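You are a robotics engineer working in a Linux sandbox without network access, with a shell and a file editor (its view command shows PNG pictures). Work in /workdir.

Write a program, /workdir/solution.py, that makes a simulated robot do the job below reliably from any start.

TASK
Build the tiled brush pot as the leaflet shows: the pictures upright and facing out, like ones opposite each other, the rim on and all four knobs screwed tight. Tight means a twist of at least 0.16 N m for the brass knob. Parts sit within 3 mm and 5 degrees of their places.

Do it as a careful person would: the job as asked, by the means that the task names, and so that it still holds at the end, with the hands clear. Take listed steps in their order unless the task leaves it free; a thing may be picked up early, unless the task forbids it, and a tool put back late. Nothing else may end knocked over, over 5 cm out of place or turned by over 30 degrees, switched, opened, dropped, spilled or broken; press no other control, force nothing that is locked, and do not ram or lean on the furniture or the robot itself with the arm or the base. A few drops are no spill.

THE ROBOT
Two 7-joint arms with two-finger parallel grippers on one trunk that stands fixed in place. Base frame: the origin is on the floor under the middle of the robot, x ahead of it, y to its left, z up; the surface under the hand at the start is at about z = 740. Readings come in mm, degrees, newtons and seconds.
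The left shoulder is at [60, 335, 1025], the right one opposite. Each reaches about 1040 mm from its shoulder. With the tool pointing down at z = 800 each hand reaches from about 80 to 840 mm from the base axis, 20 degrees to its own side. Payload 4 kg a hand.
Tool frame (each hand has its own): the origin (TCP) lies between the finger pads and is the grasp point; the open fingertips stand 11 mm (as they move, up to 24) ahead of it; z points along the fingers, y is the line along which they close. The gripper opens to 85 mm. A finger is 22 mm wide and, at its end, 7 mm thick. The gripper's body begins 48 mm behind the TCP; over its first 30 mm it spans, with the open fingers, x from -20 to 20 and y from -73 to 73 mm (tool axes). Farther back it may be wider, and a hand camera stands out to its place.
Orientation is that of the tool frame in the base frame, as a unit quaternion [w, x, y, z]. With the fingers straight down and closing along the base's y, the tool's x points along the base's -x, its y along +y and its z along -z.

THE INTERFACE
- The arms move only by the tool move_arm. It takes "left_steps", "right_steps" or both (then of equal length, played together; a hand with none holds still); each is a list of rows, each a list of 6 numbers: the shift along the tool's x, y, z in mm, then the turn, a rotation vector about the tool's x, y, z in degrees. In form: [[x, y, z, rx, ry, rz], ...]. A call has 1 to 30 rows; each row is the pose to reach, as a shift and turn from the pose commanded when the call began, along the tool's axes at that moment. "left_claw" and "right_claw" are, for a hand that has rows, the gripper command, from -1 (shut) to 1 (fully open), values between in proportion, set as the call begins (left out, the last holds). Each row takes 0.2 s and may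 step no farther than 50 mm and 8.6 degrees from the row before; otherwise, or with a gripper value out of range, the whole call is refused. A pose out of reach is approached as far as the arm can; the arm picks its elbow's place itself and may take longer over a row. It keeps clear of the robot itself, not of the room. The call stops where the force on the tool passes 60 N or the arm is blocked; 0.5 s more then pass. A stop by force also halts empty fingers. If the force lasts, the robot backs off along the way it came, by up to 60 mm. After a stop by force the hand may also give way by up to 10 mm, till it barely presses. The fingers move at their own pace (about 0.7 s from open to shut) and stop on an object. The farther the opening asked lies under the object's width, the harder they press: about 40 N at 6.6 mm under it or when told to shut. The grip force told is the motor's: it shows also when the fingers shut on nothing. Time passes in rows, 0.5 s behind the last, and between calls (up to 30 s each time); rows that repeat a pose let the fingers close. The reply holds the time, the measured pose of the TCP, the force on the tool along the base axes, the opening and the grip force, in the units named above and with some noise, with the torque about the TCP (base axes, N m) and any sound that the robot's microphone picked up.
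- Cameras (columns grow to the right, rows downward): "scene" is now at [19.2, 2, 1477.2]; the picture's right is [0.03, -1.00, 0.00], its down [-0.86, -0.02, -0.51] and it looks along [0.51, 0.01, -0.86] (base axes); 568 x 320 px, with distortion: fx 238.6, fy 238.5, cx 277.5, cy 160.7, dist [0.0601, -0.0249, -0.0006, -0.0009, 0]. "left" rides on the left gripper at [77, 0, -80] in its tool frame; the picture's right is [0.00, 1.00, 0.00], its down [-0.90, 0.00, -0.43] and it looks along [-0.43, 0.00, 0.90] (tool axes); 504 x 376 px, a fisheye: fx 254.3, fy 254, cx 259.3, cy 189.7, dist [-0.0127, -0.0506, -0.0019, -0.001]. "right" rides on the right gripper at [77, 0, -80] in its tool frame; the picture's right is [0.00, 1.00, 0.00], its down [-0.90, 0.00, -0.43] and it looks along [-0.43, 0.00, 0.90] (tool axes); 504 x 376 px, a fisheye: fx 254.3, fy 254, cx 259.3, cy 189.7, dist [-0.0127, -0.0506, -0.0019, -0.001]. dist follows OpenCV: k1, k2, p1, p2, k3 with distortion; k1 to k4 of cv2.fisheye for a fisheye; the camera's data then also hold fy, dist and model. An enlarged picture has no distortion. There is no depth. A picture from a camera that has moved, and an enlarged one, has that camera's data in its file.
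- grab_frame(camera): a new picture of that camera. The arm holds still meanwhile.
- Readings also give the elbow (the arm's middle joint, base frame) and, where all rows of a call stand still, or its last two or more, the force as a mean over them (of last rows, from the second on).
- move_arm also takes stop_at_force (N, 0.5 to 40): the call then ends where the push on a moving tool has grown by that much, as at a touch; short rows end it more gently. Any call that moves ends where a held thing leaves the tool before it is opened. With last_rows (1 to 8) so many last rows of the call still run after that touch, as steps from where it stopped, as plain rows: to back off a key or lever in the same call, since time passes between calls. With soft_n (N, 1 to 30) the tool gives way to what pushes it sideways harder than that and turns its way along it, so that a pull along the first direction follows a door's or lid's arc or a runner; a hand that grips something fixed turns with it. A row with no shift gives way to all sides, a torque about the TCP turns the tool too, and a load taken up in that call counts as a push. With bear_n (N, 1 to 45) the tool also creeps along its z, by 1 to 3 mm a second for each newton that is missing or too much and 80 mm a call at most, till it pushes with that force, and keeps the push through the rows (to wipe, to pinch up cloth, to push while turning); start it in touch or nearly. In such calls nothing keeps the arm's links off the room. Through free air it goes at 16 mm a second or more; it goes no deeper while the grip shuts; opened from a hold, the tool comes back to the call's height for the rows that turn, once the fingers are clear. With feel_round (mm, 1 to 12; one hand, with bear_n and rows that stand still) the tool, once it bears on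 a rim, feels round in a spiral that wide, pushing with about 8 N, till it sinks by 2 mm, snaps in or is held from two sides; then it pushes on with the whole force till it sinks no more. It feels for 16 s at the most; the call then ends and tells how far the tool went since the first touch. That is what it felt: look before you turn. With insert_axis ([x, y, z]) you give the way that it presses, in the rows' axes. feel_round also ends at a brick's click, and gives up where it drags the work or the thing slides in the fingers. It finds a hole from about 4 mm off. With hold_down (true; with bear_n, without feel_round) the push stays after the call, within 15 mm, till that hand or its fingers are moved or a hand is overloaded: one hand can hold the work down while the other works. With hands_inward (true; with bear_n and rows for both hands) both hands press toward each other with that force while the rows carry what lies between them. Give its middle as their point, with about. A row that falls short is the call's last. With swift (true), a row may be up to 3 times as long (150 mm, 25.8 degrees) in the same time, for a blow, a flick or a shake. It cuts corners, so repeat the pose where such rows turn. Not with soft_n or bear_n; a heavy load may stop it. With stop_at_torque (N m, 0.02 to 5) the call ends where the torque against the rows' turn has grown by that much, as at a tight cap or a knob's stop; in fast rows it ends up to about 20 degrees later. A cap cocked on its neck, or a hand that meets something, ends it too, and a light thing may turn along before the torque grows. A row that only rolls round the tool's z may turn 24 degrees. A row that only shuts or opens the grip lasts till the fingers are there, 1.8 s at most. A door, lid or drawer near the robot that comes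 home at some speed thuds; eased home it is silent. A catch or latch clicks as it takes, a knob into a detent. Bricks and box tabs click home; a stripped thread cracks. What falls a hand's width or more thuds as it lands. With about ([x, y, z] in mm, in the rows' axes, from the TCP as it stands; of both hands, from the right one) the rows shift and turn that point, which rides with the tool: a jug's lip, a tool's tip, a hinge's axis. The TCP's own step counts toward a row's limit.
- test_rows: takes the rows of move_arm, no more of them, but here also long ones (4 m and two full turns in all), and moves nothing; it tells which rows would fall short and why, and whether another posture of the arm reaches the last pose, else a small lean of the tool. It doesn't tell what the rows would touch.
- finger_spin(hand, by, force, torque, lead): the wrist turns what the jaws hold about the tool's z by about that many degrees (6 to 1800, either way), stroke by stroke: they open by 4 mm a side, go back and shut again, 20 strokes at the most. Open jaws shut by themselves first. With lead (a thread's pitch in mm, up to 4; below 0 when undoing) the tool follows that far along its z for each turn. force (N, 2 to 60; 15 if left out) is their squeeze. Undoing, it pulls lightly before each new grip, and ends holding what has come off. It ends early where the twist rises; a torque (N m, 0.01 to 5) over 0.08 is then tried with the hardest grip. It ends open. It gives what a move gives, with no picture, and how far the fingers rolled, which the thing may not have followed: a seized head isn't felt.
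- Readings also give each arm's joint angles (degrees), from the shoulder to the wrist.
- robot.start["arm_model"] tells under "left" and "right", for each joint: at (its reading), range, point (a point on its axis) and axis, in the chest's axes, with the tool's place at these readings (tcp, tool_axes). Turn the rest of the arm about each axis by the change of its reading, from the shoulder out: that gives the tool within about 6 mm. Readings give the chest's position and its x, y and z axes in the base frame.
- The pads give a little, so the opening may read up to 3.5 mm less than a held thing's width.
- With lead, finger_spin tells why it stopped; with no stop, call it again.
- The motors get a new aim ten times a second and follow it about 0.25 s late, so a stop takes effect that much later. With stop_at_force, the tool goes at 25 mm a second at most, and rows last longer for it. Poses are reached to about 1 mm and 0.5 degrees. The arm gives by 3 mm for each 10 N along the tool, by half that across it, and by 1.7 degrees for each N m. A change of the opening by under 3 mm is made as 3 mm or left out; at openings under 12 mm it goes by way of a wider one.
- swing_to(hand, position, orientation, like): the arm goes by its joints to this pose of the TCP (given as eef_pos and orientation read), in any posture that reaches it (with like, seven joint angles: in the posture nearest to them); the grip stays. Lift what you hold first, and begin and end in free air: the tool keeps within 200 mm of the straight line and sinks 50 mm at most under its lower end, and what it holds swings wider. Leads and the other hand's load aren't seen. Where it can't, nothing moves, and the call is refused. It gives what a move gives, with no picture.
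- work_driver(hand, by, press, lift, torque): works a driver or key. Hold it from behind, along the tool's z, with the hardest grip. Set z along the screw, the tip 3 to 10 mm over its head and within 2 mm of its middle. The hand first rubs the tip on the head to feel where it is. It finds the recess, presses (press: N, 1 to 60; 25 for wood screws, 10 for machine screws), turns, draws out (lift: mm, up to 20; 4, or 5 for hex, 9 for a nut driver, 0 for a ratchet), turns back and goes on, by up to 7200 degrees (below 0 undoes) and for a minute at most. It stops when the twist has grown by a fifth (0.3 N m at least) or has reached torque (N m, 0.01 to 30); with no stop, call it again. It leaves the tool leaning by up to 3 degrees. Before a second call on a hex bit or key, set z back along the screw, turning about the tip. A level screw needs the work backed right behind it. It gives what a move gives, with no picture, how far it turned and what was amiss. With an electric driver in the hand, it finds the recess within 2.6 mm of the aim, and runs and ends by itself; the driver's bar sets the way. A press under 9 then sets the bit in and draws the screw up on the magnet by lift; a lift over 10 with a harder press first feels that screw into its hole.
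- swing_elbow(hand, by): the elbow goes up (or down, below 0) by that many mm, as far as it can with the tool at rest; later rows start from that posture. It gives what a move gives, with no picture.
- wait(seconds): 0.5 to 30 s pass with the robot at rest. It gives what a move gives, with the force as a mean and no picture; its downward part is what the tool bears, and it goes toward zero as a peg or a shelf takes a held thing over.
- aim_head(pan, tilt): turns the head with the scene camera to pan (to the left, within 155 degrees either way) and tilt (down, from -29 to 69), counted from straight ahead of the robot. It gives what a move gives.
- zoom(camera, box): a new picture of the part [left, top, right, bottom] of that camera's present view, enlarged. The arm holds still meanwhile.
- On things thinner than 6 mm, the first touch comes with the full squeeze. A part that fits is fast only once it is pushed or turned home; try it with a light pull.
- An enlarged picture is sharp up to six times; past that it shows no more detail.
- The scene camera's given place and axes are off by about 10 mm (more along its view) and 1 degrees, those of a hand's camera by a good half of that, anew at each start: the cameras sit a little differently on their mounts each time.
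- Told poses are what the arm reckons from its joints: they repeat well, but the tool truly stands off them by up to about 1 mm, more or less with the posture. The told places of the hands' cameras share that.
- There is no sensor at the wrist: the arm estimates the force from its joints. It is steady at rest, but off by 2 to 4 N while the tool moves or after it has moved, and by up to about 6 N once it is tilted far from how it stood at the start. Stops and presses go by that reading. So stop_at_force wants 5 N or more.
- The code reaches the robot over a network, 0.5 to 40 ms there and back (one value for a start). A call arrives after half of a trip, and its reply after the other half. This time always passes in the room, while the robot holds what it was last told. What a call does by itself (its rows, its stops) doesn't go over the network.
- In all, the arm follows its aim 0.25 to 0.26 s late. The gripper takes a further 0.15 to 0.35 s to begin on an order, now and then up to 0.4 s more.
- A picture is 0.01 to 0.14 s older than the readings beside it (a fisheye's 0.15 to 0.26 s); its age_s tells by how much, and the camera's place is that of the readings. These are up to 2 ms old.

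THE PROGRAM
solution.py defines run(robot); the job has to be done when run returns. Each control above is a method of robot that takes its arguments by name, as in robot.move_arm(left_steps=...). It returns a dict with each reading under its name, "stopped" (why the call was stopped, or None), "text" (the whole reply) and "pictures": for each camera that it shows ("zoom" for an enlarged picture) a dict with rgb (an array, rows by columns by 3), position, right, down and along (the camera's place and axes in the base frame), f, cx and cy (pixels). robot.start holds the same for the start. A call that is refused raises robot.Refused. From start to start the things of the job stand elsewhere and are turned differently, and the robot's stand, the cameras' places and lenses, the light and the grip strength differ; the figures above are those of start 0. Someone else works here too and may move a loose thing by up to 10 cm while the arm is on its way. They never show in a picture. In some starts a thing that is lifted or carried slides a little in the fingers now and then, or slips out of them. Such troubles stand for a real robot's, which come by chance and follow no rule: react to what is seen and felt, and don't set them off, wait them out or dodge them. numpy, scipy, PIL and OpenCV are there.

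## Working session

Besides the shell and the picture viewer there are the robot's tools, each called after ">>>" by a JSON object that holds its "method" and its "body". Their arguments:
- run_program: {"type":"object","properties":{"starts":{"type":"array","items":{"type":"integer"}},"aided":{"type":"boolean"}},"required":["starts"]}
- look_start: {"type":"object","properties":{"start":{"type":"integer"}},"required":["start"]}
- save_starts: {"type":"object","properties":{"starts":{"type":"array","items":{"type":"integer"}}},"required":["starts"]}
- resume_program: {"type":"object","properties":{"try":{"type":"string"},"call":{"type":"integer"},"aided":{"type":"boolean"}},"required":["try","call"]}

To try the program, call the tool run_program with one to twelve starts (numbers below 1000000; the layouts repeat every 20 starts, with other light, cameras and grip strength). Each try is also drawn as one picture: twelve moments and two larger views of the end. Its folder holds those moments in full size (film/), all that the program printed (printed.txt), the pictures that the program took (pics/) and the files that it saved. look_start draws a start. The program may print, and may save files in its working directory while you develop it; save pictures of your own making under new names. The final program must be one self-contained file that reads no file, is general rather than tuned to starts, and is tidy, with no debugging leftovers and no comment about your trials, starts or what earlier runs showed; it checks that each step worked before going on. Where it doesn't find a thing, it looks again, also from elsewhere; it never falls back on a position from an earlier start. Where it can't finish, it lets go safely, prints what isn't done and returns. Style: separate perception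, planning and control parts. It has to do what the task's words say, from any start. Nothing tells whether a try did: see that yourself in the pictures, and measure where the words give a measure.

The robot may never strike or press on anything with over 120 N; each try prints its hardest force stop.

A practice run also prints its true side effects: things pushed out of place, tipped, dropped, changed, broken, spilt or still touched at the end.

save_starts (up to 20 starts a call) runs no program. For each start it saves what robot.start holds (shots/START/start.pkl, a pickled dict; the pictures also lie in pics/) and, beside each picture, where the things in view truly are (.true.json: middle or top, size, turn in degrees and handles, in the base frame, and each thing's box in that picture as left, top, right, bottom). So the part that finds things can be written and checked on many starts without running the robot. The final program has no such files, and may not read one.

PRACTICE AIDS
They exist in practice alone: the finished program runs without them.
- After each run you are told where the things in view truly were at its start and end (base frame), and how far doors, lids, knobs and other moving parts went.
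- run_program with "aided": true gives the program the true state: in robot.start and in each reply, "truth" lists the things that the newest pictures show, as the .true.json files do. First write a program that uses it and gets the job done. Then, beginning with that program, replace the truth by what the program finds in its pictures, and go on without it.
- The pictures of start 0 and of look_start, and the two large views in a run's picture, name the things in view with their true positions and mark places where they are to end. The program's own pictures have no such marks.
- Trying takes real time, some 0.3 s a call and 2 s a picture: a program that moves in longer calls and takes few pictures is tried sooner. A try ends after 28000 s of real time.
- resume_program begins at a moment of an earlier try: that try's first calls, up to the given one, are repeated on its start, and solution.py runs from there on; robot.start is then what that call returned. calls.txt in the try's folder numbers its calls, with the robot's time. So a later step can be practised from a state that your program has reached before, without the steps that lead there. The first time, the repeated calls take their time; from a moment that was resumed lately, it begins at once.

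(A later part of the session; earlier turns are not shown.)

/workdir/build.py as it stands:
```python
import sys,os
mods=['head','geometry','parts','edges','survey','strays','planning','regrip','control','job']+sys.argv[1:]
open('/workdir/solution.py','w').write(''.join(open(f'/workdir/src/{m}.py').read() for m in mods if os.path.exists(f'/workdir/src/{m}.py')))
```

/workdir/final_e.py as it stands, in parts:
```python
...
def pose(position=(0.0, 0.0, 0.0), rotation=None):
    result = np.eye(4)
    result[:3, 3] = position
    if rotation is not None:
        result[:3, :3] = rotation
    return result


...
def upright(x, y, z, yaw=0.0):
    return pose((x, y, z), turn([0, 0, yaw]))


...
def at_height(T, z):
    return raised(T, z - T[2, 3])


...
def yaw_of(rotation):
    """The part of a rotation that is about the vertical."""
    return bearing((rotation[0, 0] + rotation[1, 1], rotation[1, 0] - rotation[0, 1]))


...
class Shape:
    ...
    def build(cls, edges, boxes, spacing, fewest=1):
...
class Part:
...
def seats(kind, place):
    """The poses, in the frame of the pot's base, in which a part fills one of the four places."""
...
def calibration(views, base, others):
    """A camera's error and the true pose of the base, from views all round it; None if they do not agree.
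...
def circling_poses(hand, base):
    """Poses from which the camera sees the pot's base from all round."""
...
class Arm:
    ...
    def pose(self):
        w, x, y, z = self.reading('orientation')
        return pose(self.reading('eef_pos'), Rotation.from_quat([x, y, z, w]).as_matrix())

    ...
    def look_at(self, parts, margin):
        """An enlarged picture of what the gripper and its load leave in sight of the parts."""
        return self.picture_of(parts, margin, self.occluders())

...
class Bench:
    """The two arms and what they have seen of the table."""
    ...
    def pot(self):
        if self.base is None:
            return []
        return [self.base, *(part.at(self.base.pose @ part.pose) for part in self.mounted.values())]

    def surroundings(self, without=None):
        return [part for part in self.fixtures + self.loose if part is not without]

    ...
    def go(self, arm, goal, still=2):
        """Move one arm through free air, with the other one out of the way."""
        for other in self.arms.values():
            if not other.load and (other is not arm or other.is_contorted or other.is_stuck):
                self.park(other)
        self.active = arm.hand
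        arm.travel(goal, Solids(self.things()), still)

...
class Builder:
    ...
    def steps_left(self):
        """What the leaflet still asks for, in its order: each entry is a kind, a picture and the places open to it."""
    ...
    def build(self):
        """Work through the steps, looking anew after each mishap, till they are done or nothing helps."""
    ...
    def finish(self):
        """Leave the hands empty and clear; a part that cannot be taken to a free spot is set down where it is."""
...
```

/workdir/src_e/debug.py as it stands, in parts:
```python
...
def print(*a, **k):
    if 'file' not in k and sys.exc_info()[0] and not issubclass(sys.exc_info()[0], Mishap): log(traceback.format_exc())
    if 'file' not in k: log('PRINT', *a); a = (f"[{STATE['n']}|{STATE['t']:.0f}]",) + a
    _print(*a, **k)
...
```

View /workdir/m.png

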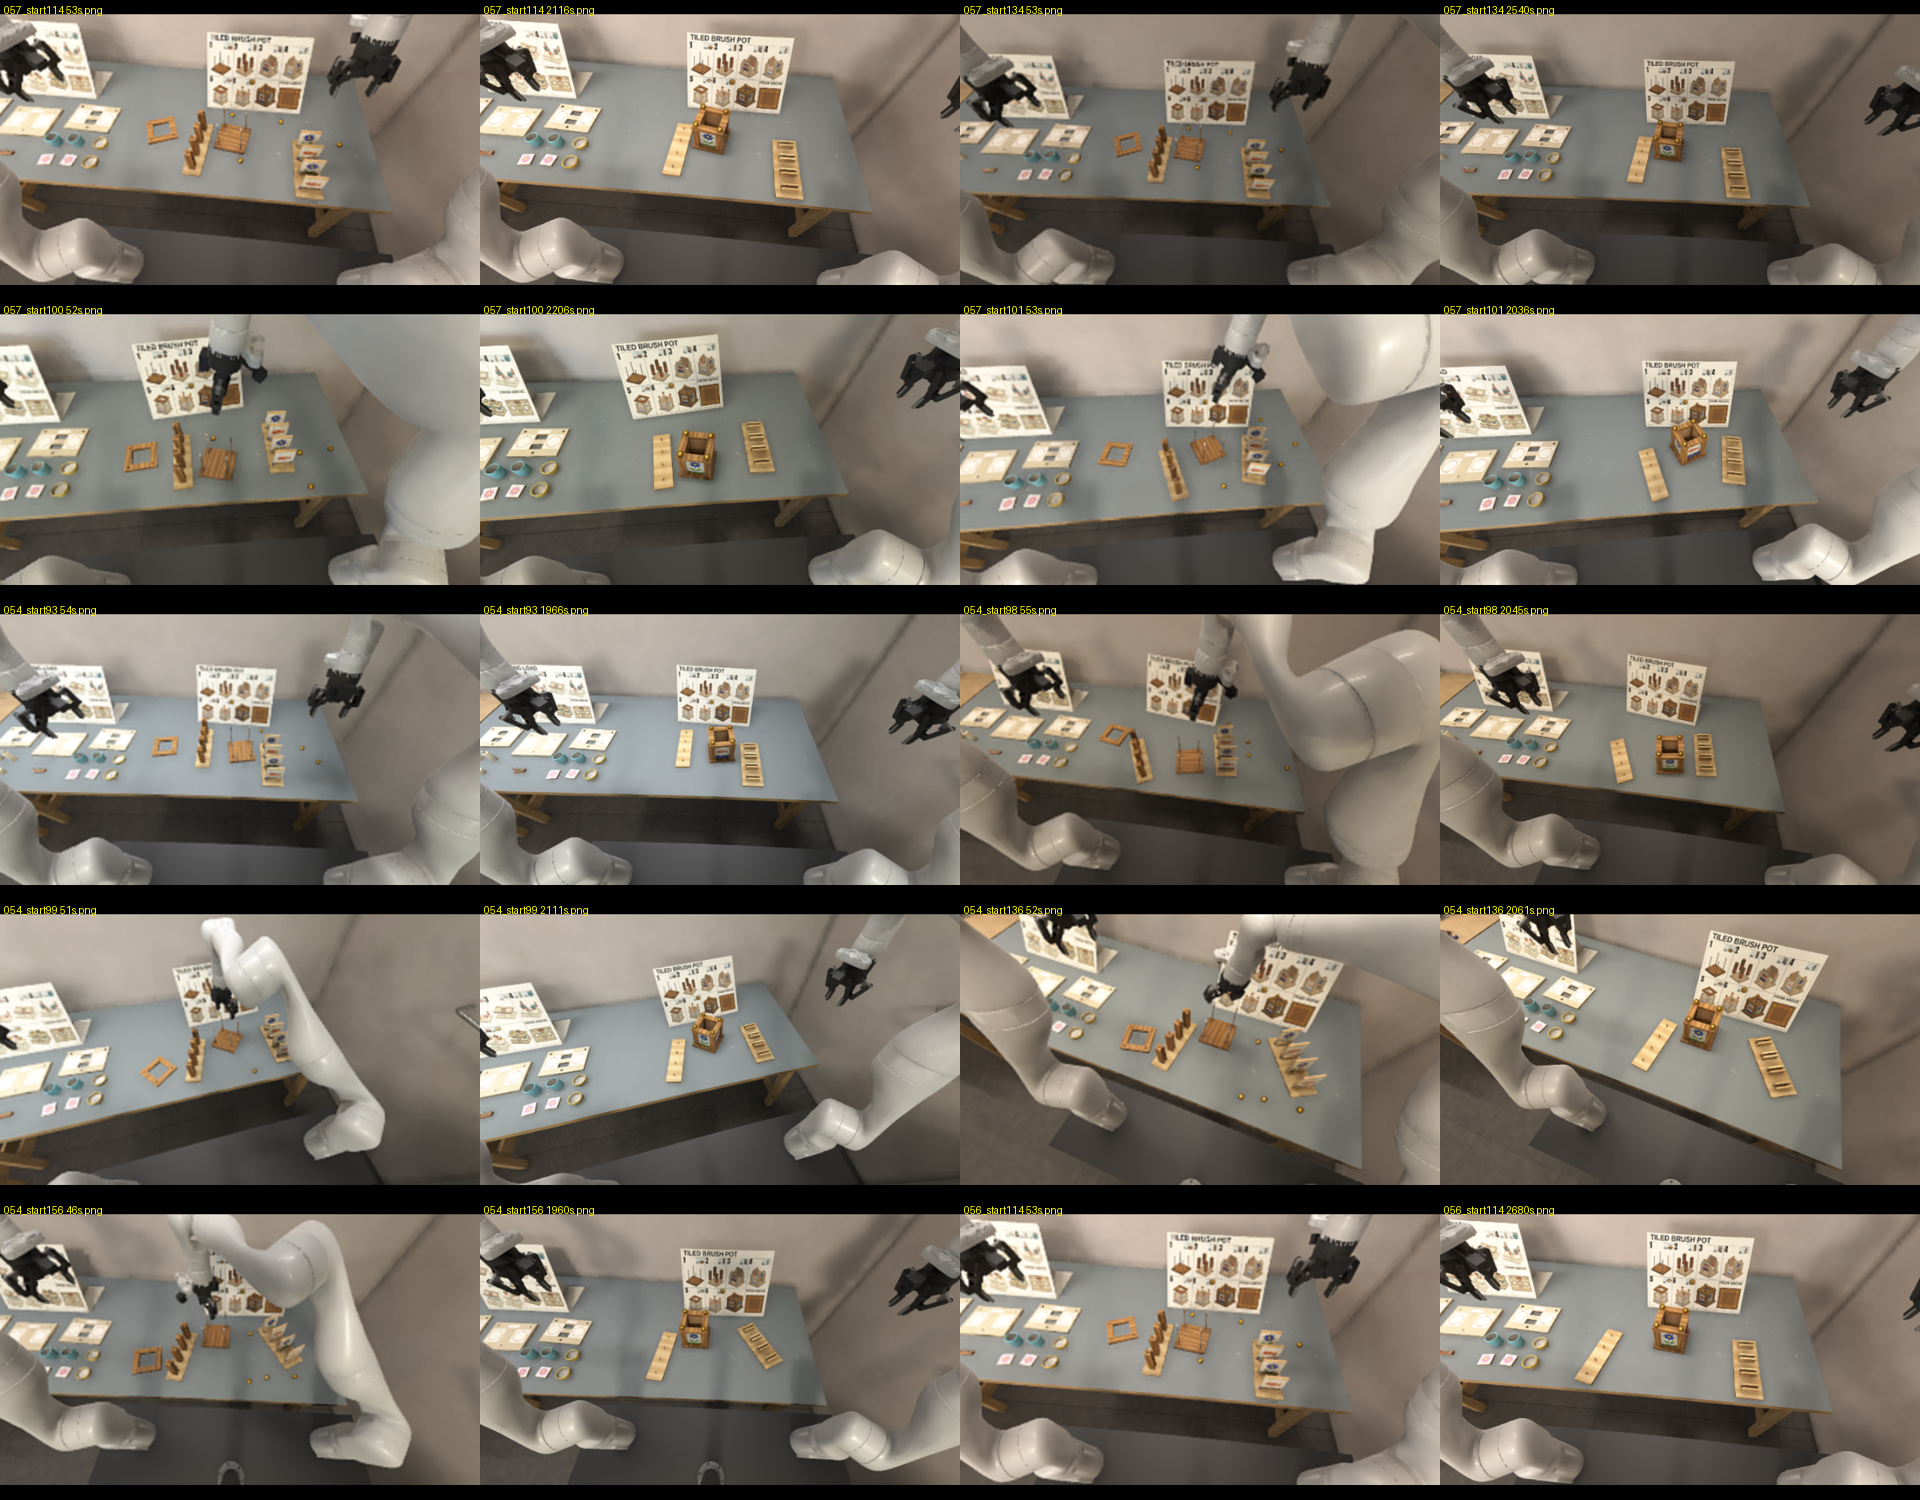

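View /workdir/m2.png

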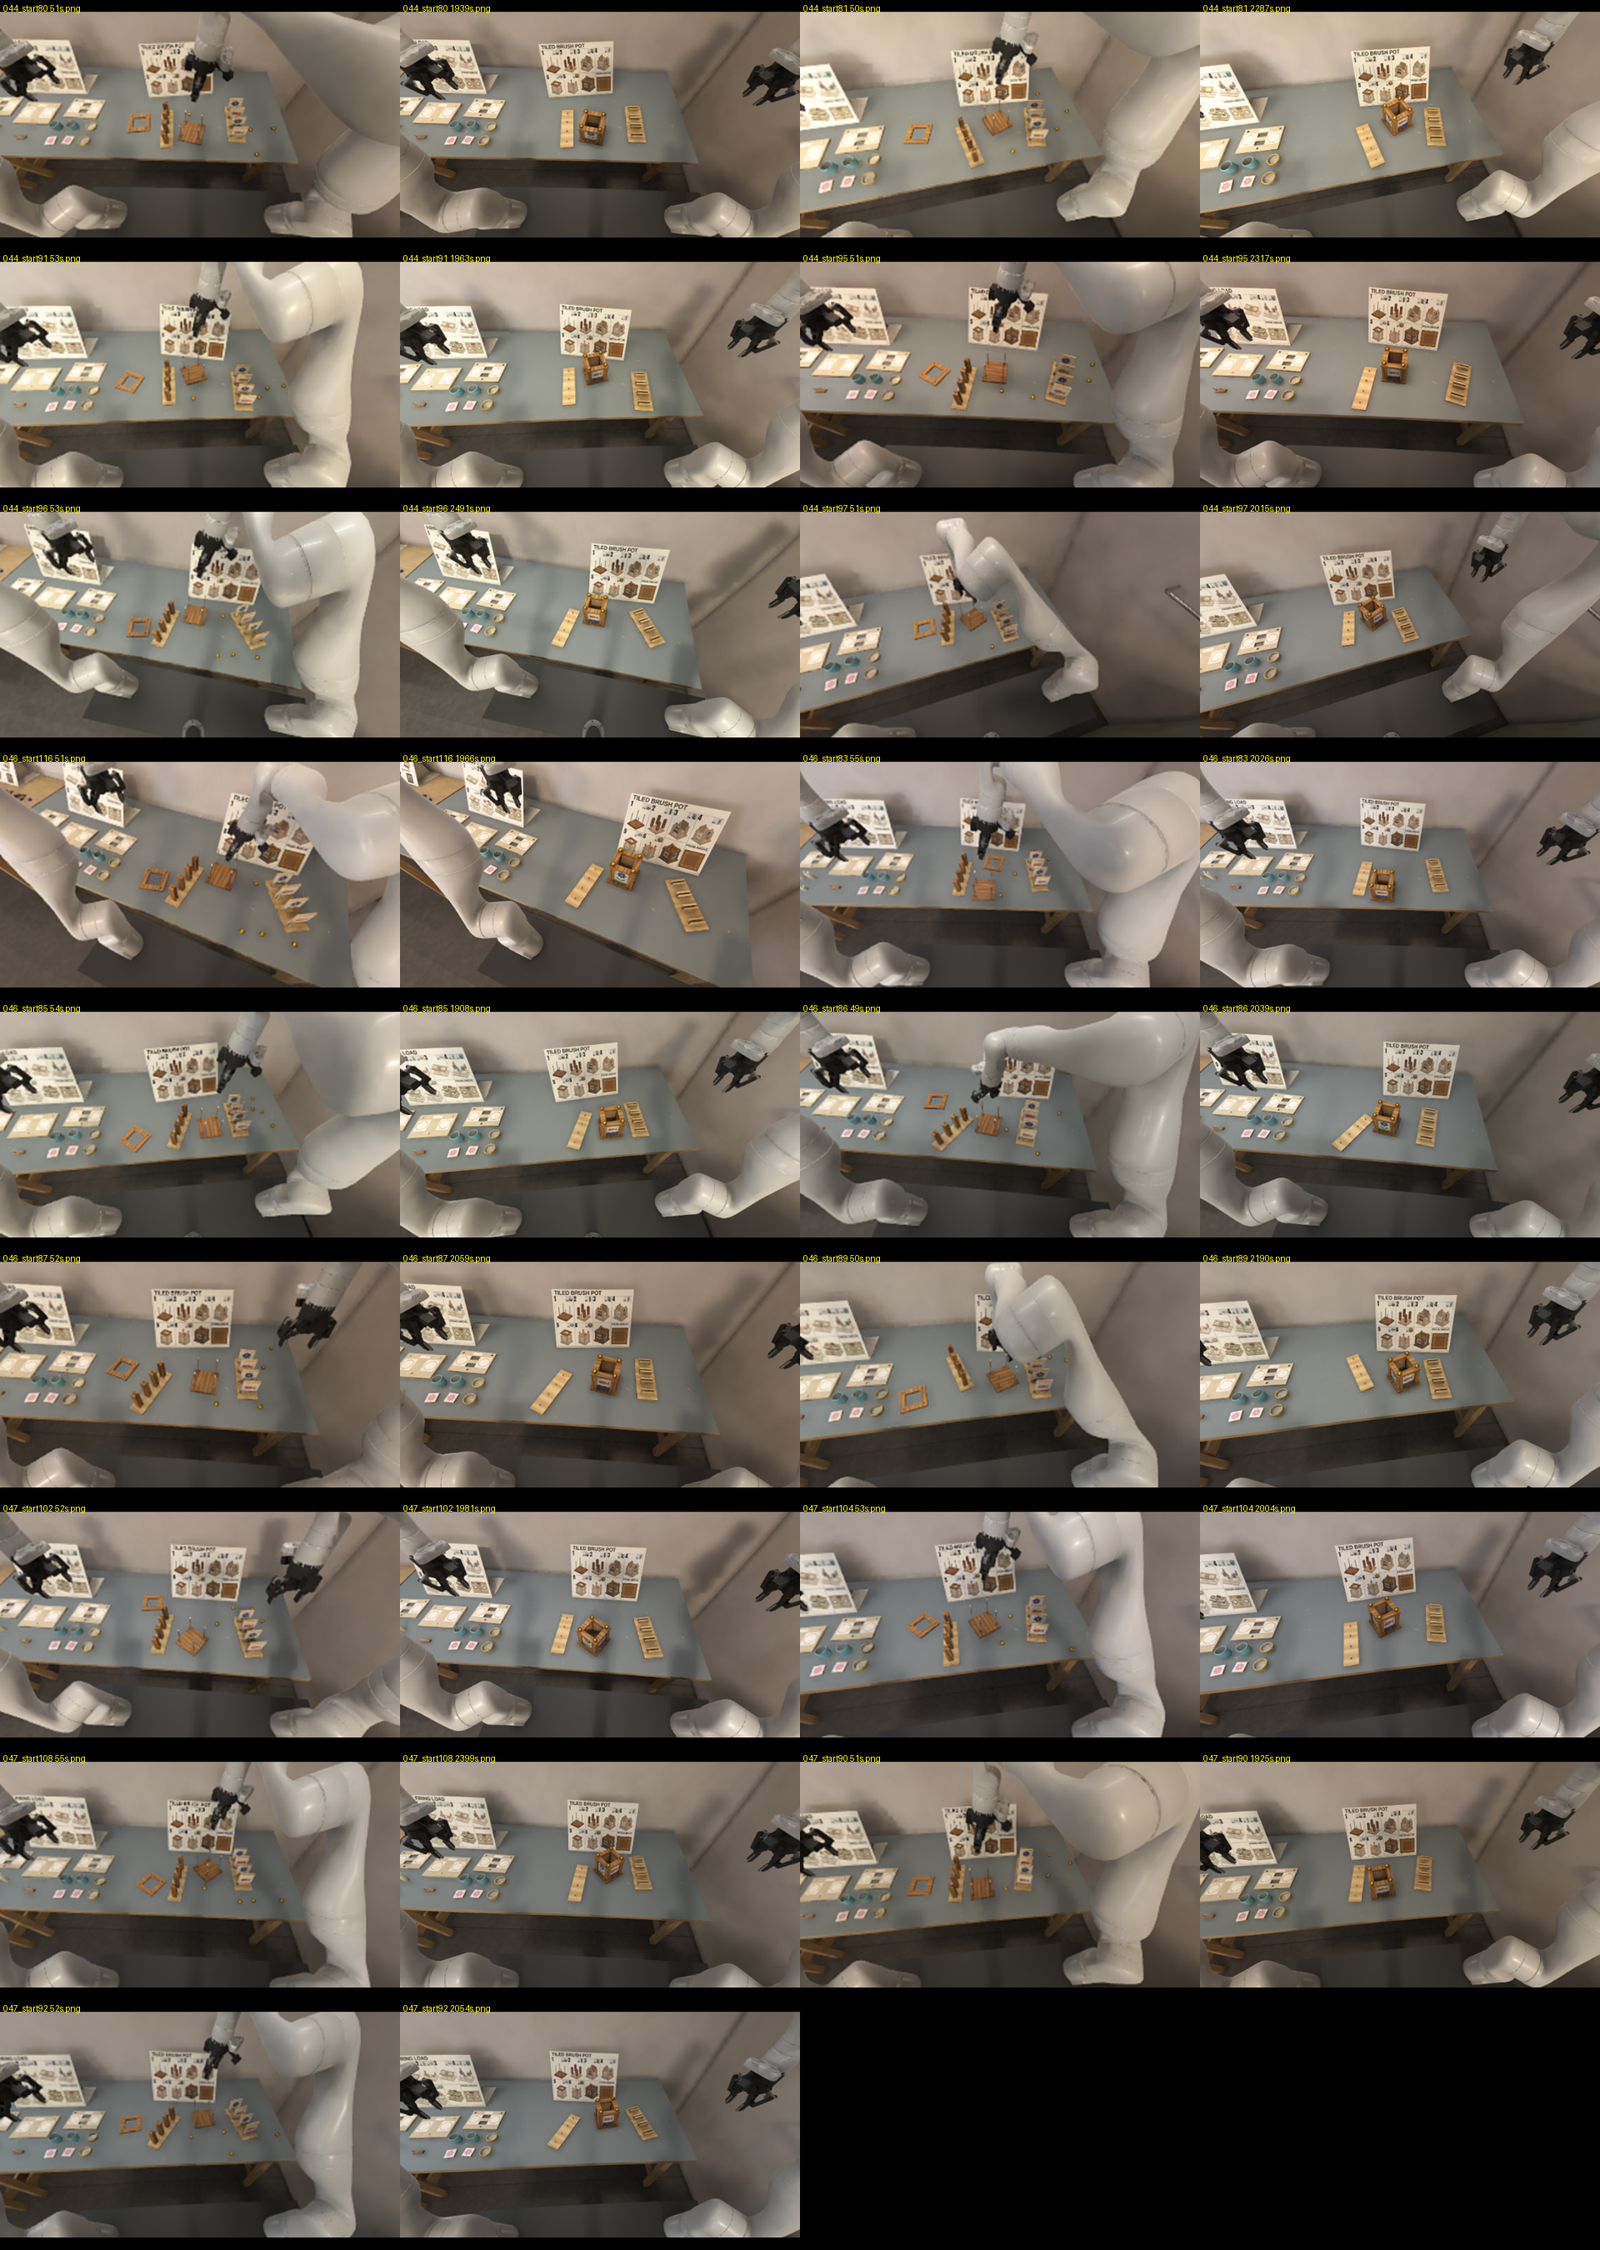

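```bash
cd /workdir && cat > src/exp18.py <<'EOF'


def _calibrate(self, arm, earlier_views):
    views = []
    for tool in circling_poses(arm.hand, self.base):
        self.go(arm, tool)
        views.append(arm.look_at([self.base], 18))
    result = calibration(views, self.base, self.surroundings() + self.pot[1:])
    print('calibration', result is not None)
    self.calibrated.add(arm.hand)
    if result:
        arm.lens.error, self.base.pose = result
        for view in earlier_views: view.camera = view.camera @ arm.lens.error
Bench.calibrate = _calibrate


def _run(robot):
    builder = Builder(robot); bench = builder.bench
    bench.base = Part('base', upright(551, 67, 740, -97))
    for i in range(4):
        bench.mounted['post', i] = Part('post', seats('post', i)[0])
        bench.mounted['tile', i] = Part('tile', seats('tile', i)[0], picture=('flower', 'fish')[i % 2])
    bench.mounted['rim', 0] = Part('rim', seats('rim', 0)[0])
    for i in (1, 2, 3):
        bench.mounted['knob', i] = Part('knob', at_height(seats('knob', i)[0], 129)); builder.knobs[i].twist = 0.3
    bench.surveys = 1
    def screw(place): builder.knobs[place].twist = 0.3
    builder.screw = screw
    builder.build()
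    builder.finish()
    print('left', builder.steps_left(), [(p.kind, p.pose[:2, 3], yaw_of(p.pose)) for p in bench.fixtures])
EOF
python build.py debug exp18
```

```text
(no output)
```

>>> {"method": "resume_program", "body": {"try": "056_start114", "call": 849, "aided": true}}

```text
start 114: the program ran to its end; ended at 2077 s after 120 calls; force stops 11, the hardest at 136 N; side effects: none; picture: runs/058_start114/film.png
truly, at the start (base frame, mm): pot base middle [551.0, 63.0, 809.0], turned -99.0 degrees; grooved post middle [399.0, 201.0, 804.0], turned -94.0 degrees; tall fish tile middle [347.0, -231.0, 802.0], turned -90.0 degrees; grooved post middle [460.0, 197.0, 804.0], turned -4.0 degrees; tall flower tile middle [409.0, -231.0, 802.0], turned -90.0 degrees; grooved post middle [522.0, 193.0, 804.0], turned -94.0 degrees; tall fish tile middle [471.0, -231.0, 802.0], turned -90.0 degrees; grooved post middle [584.0, 189.0, 804.0], turned 176.0 degrees; tall flower tile middle [533.0, -231.0, 802.0], turned -90.0 degrees; square rim middle [569.0, 370.0, 746.0], turned -68.0 degrees; brass knob middle [681.0, 77.0, 749.0], turned 159.0 degrees; brass knob middle [558.0, -373.0, 749.0], turned -168.0 degrees; brass knob middle [446.0, 22.0, 749.0], turned 93.0 degrees; brass knob middle [658.0, -139.0, 749.0], turned -175.0 degrees; peg stand middle [491.0, 195.0, 757.0], turned -94.0 degrees; tile rack middle [440.0, -231.0, 759.0], turned -90.0 degrees
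truly, at the end (base frame, mm): pot base middle [607.0, -13.0, 809.0], turned -107.0 degrees; grooved post middle [663.0, 16.0, 804.0], turned 163.0 degrees; tall fish tile middle [620.0, 29.0, 807.0], turned 163.0 degrees; grooved post middle [576.0, 43.0, 804.0], turned -107.0 degrees; tall flower tile middle [650.0, -27.0, 807.0], turned 73.0 degrees; grooved post middle [550.0, -44.0, 804.0], turned -17.0 degrees; tall fish tile middle [594.0, -57.0, 807.0], turned -17.0 degrees; grooved post middle [637.0, -70.0, 804.0], turned 73.0 degrees; tall flower tile middle [564.0, -1.0, 807.0], turned -107.0 degrees; square rim middle [607.0, -13.0, 863.0], turned -107.0 degrees; brass knob middle [663.0, 17.0, 878.0], turned 129.0 degrees; brass knob middle [637.0, -69.0, 878.0], turned -139.0 degrees; brass knob middle [466.0, 184.0, 762.0], turned 159.0 degrees; brass knob middle [551.0, -44.0, 878.0], turned 159.0 degrees; unfired yellow dish middle [384.0, 590.0, 750.0], turned -83.0 degrees; unfired yellow dish middle [471.0, 590.0, 750.0], turned -95.0 degrees
986] calibration False
[68|2034] Looking again: the right arm did not arrive: out of reach.
[72|2038] Looking again: the right arm did not arrive: stopped in row 6 (right hand): the force on the tool passed its limit at 136 N (the readings are from after the stop); the commanded pose is now the measured one.
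[76|2040] Looking again: the right arm did not arrive: stopped in row 4 (right hand): the force on the tool passed its limit at 98 N (the readings are from after the stop); the commanded pose is now the measured one.
[80|2043] Looking again: the right arm did not arrive: stopped in row 4 (right hand): the force on the tool passed its limit at 95 N (the readings are from after the stop); the commanded pose is now the measured one.
[84|2045] Looking again: the right arm did not arrive: stopped in row 4 (right hand): the force on the tool passed its limit at 95 N (the readings are from after the stop); the commanded pose is now the measured one.
[88|2047] Looking again: the right arm did not arrive: stopped in row 4 (right hand): the force on the tool passed its limit at 95 N (the readings are from after the stop); the commanded pose is now the measured one.
[92|2050] Looking again: the right arm did not arrive: stopped in row 4 (right hand): the force on the tool passed its limit at 84 N (the readings are from after the stop); the commanded pose is now the measured one.
[96|2052] Looking again: the right arm did not arrive: stopped in row 4 (right hand): the force on the tool passed its limit at 88 N (the readings are from after the stop); the commanded pose is now the measured one.
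[100|2054] Looking again: the right arm did not arrive: stopped in row 4 (right hand): the force on the tool passed its limit at 73 N (the readings are from after the stop); the commanded pose is now the measured one.
[104|2056] Looking again: the right arm did not arrive: stopped in row 4 (right hand): the force on the tool passed its limit at 88 N (the readings are from after the stop); the commanded pose is now the measured one.
[108|2058] Looking again: the right arm did not arrive: stopped in row 4 (right hand): the force on the tool passed its limit at 72 N (the readings are from after the stop); the commanded pose is now the measured one.
[118|2077] left [('knob', None, [0])] [('stand', array([493.1, 200.1]), 86.91597825541125), ('rack', array([ 442.4, -226.2]), 90.05233775574021), ('leaflet', array([722.,  -8.]), 0.0)]
end t 2076.7 calls 118 pictures 34 cpu 18 MB 304
```

```bash
cd /workdir && python build.py && cmp solution.py final_e.py && echo clean; R=$(ls -d runs/058*); grep -n "PRINT\|set_right\|REC\|pick (" $R/log.txt | cut -c1-220
```

```text
clean
32:[30|1956] PRINT calibration False
52:[44|1986] PRINT calibration False
127:[52|2003] REC knob None [501.   31.1 868.8] tilt 3 [18, 19, 20] | truth ('brass knob', [502.0, 24.0, 878.0], 0, 171.0)
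132:[52|2003] > pick ('right', 'knob', array([500.6,  30.8, 859.6]), 0, 'tilt', 15)
158:[68|2034] PRINT Looking again: the right arm did not arrive: out of reach.
168:[72|2038] PRINT Looking again: the right arm did not arrive: stopped in row 6 (right hand): the force on the tool passed its limit at 136 N (the readings are from after the stop); the commanded pose is now the measur
179:[76|2040] PRINT Looking again: the right arm did not arrive: stopped in row 4 (right hand): the force on the tool passed its limit at 98 N (the readings are from after the stop); the commanded pose is now the measure
190:[80|2043] PRINT Looking again: the right arm did not arrive: stopped in row 4 (right hand): the force on the tool passed its limit at 95 N (the readings are from after the stop); the commanded pose is now the measure
201:[84|2045] PRINT Looking again: the right arm did not arrive: stopped in row 4 (right hand): the force on the tool passed its limit at 95 N (the readings are from after the stop); the commanded pose is now the measure
212:[88|2047] PRINT Looking again: the right arm did not arrive: stopped in row 4 (right hand): the force on the tool passed its limit at 95 N (the readings are from after the stop); the commanded pose is now the measure
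223:[92|2050] PRINT Looking again: the right arm did not arrive: stopped in row 4 (right hand): the force on the tool passed its limit at 84 N (the readings are from after the stop); the commanded pose is now the measure
234:[96|2052] PRINT Looking again: the right arm did not arrive: stopped in row 4 (right hand): the force on the tool passed its limit at 88 N (the readings are from after the stop); the commanded pose is now the measure
245:[100|2054] PRINT Looking again: the right arm did not arrive: stopped in row 4 (right hand): the force on the tool passed its limit at 73 N (the readings are from after the stop); the commanded pose is now the measur
256:[104|2056] PRINT Looking again: the right arm did not arrive: stopped in row 4 (right hand): the force on the tool passed its limit at 88 N (the readings are from after the stop); the commanded pose is now the measur
267:[108|2058] PRINT Looking again: the right arm did not arrive: stopped in row 4 (right hand): the force on the tool passed its limit at 72 N (the readings are from after the stop); the commanded pose is now the measur
290:[118|2077] PRINT left [('knob', None, [0])] [('stand', array([493.1, 200.1]), 86.91597825541125), ('rack', array([ 442.4, -226.2]), 90.05233775574021), ('leaflet', array([722.,  -8.]), 0.0)]
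```

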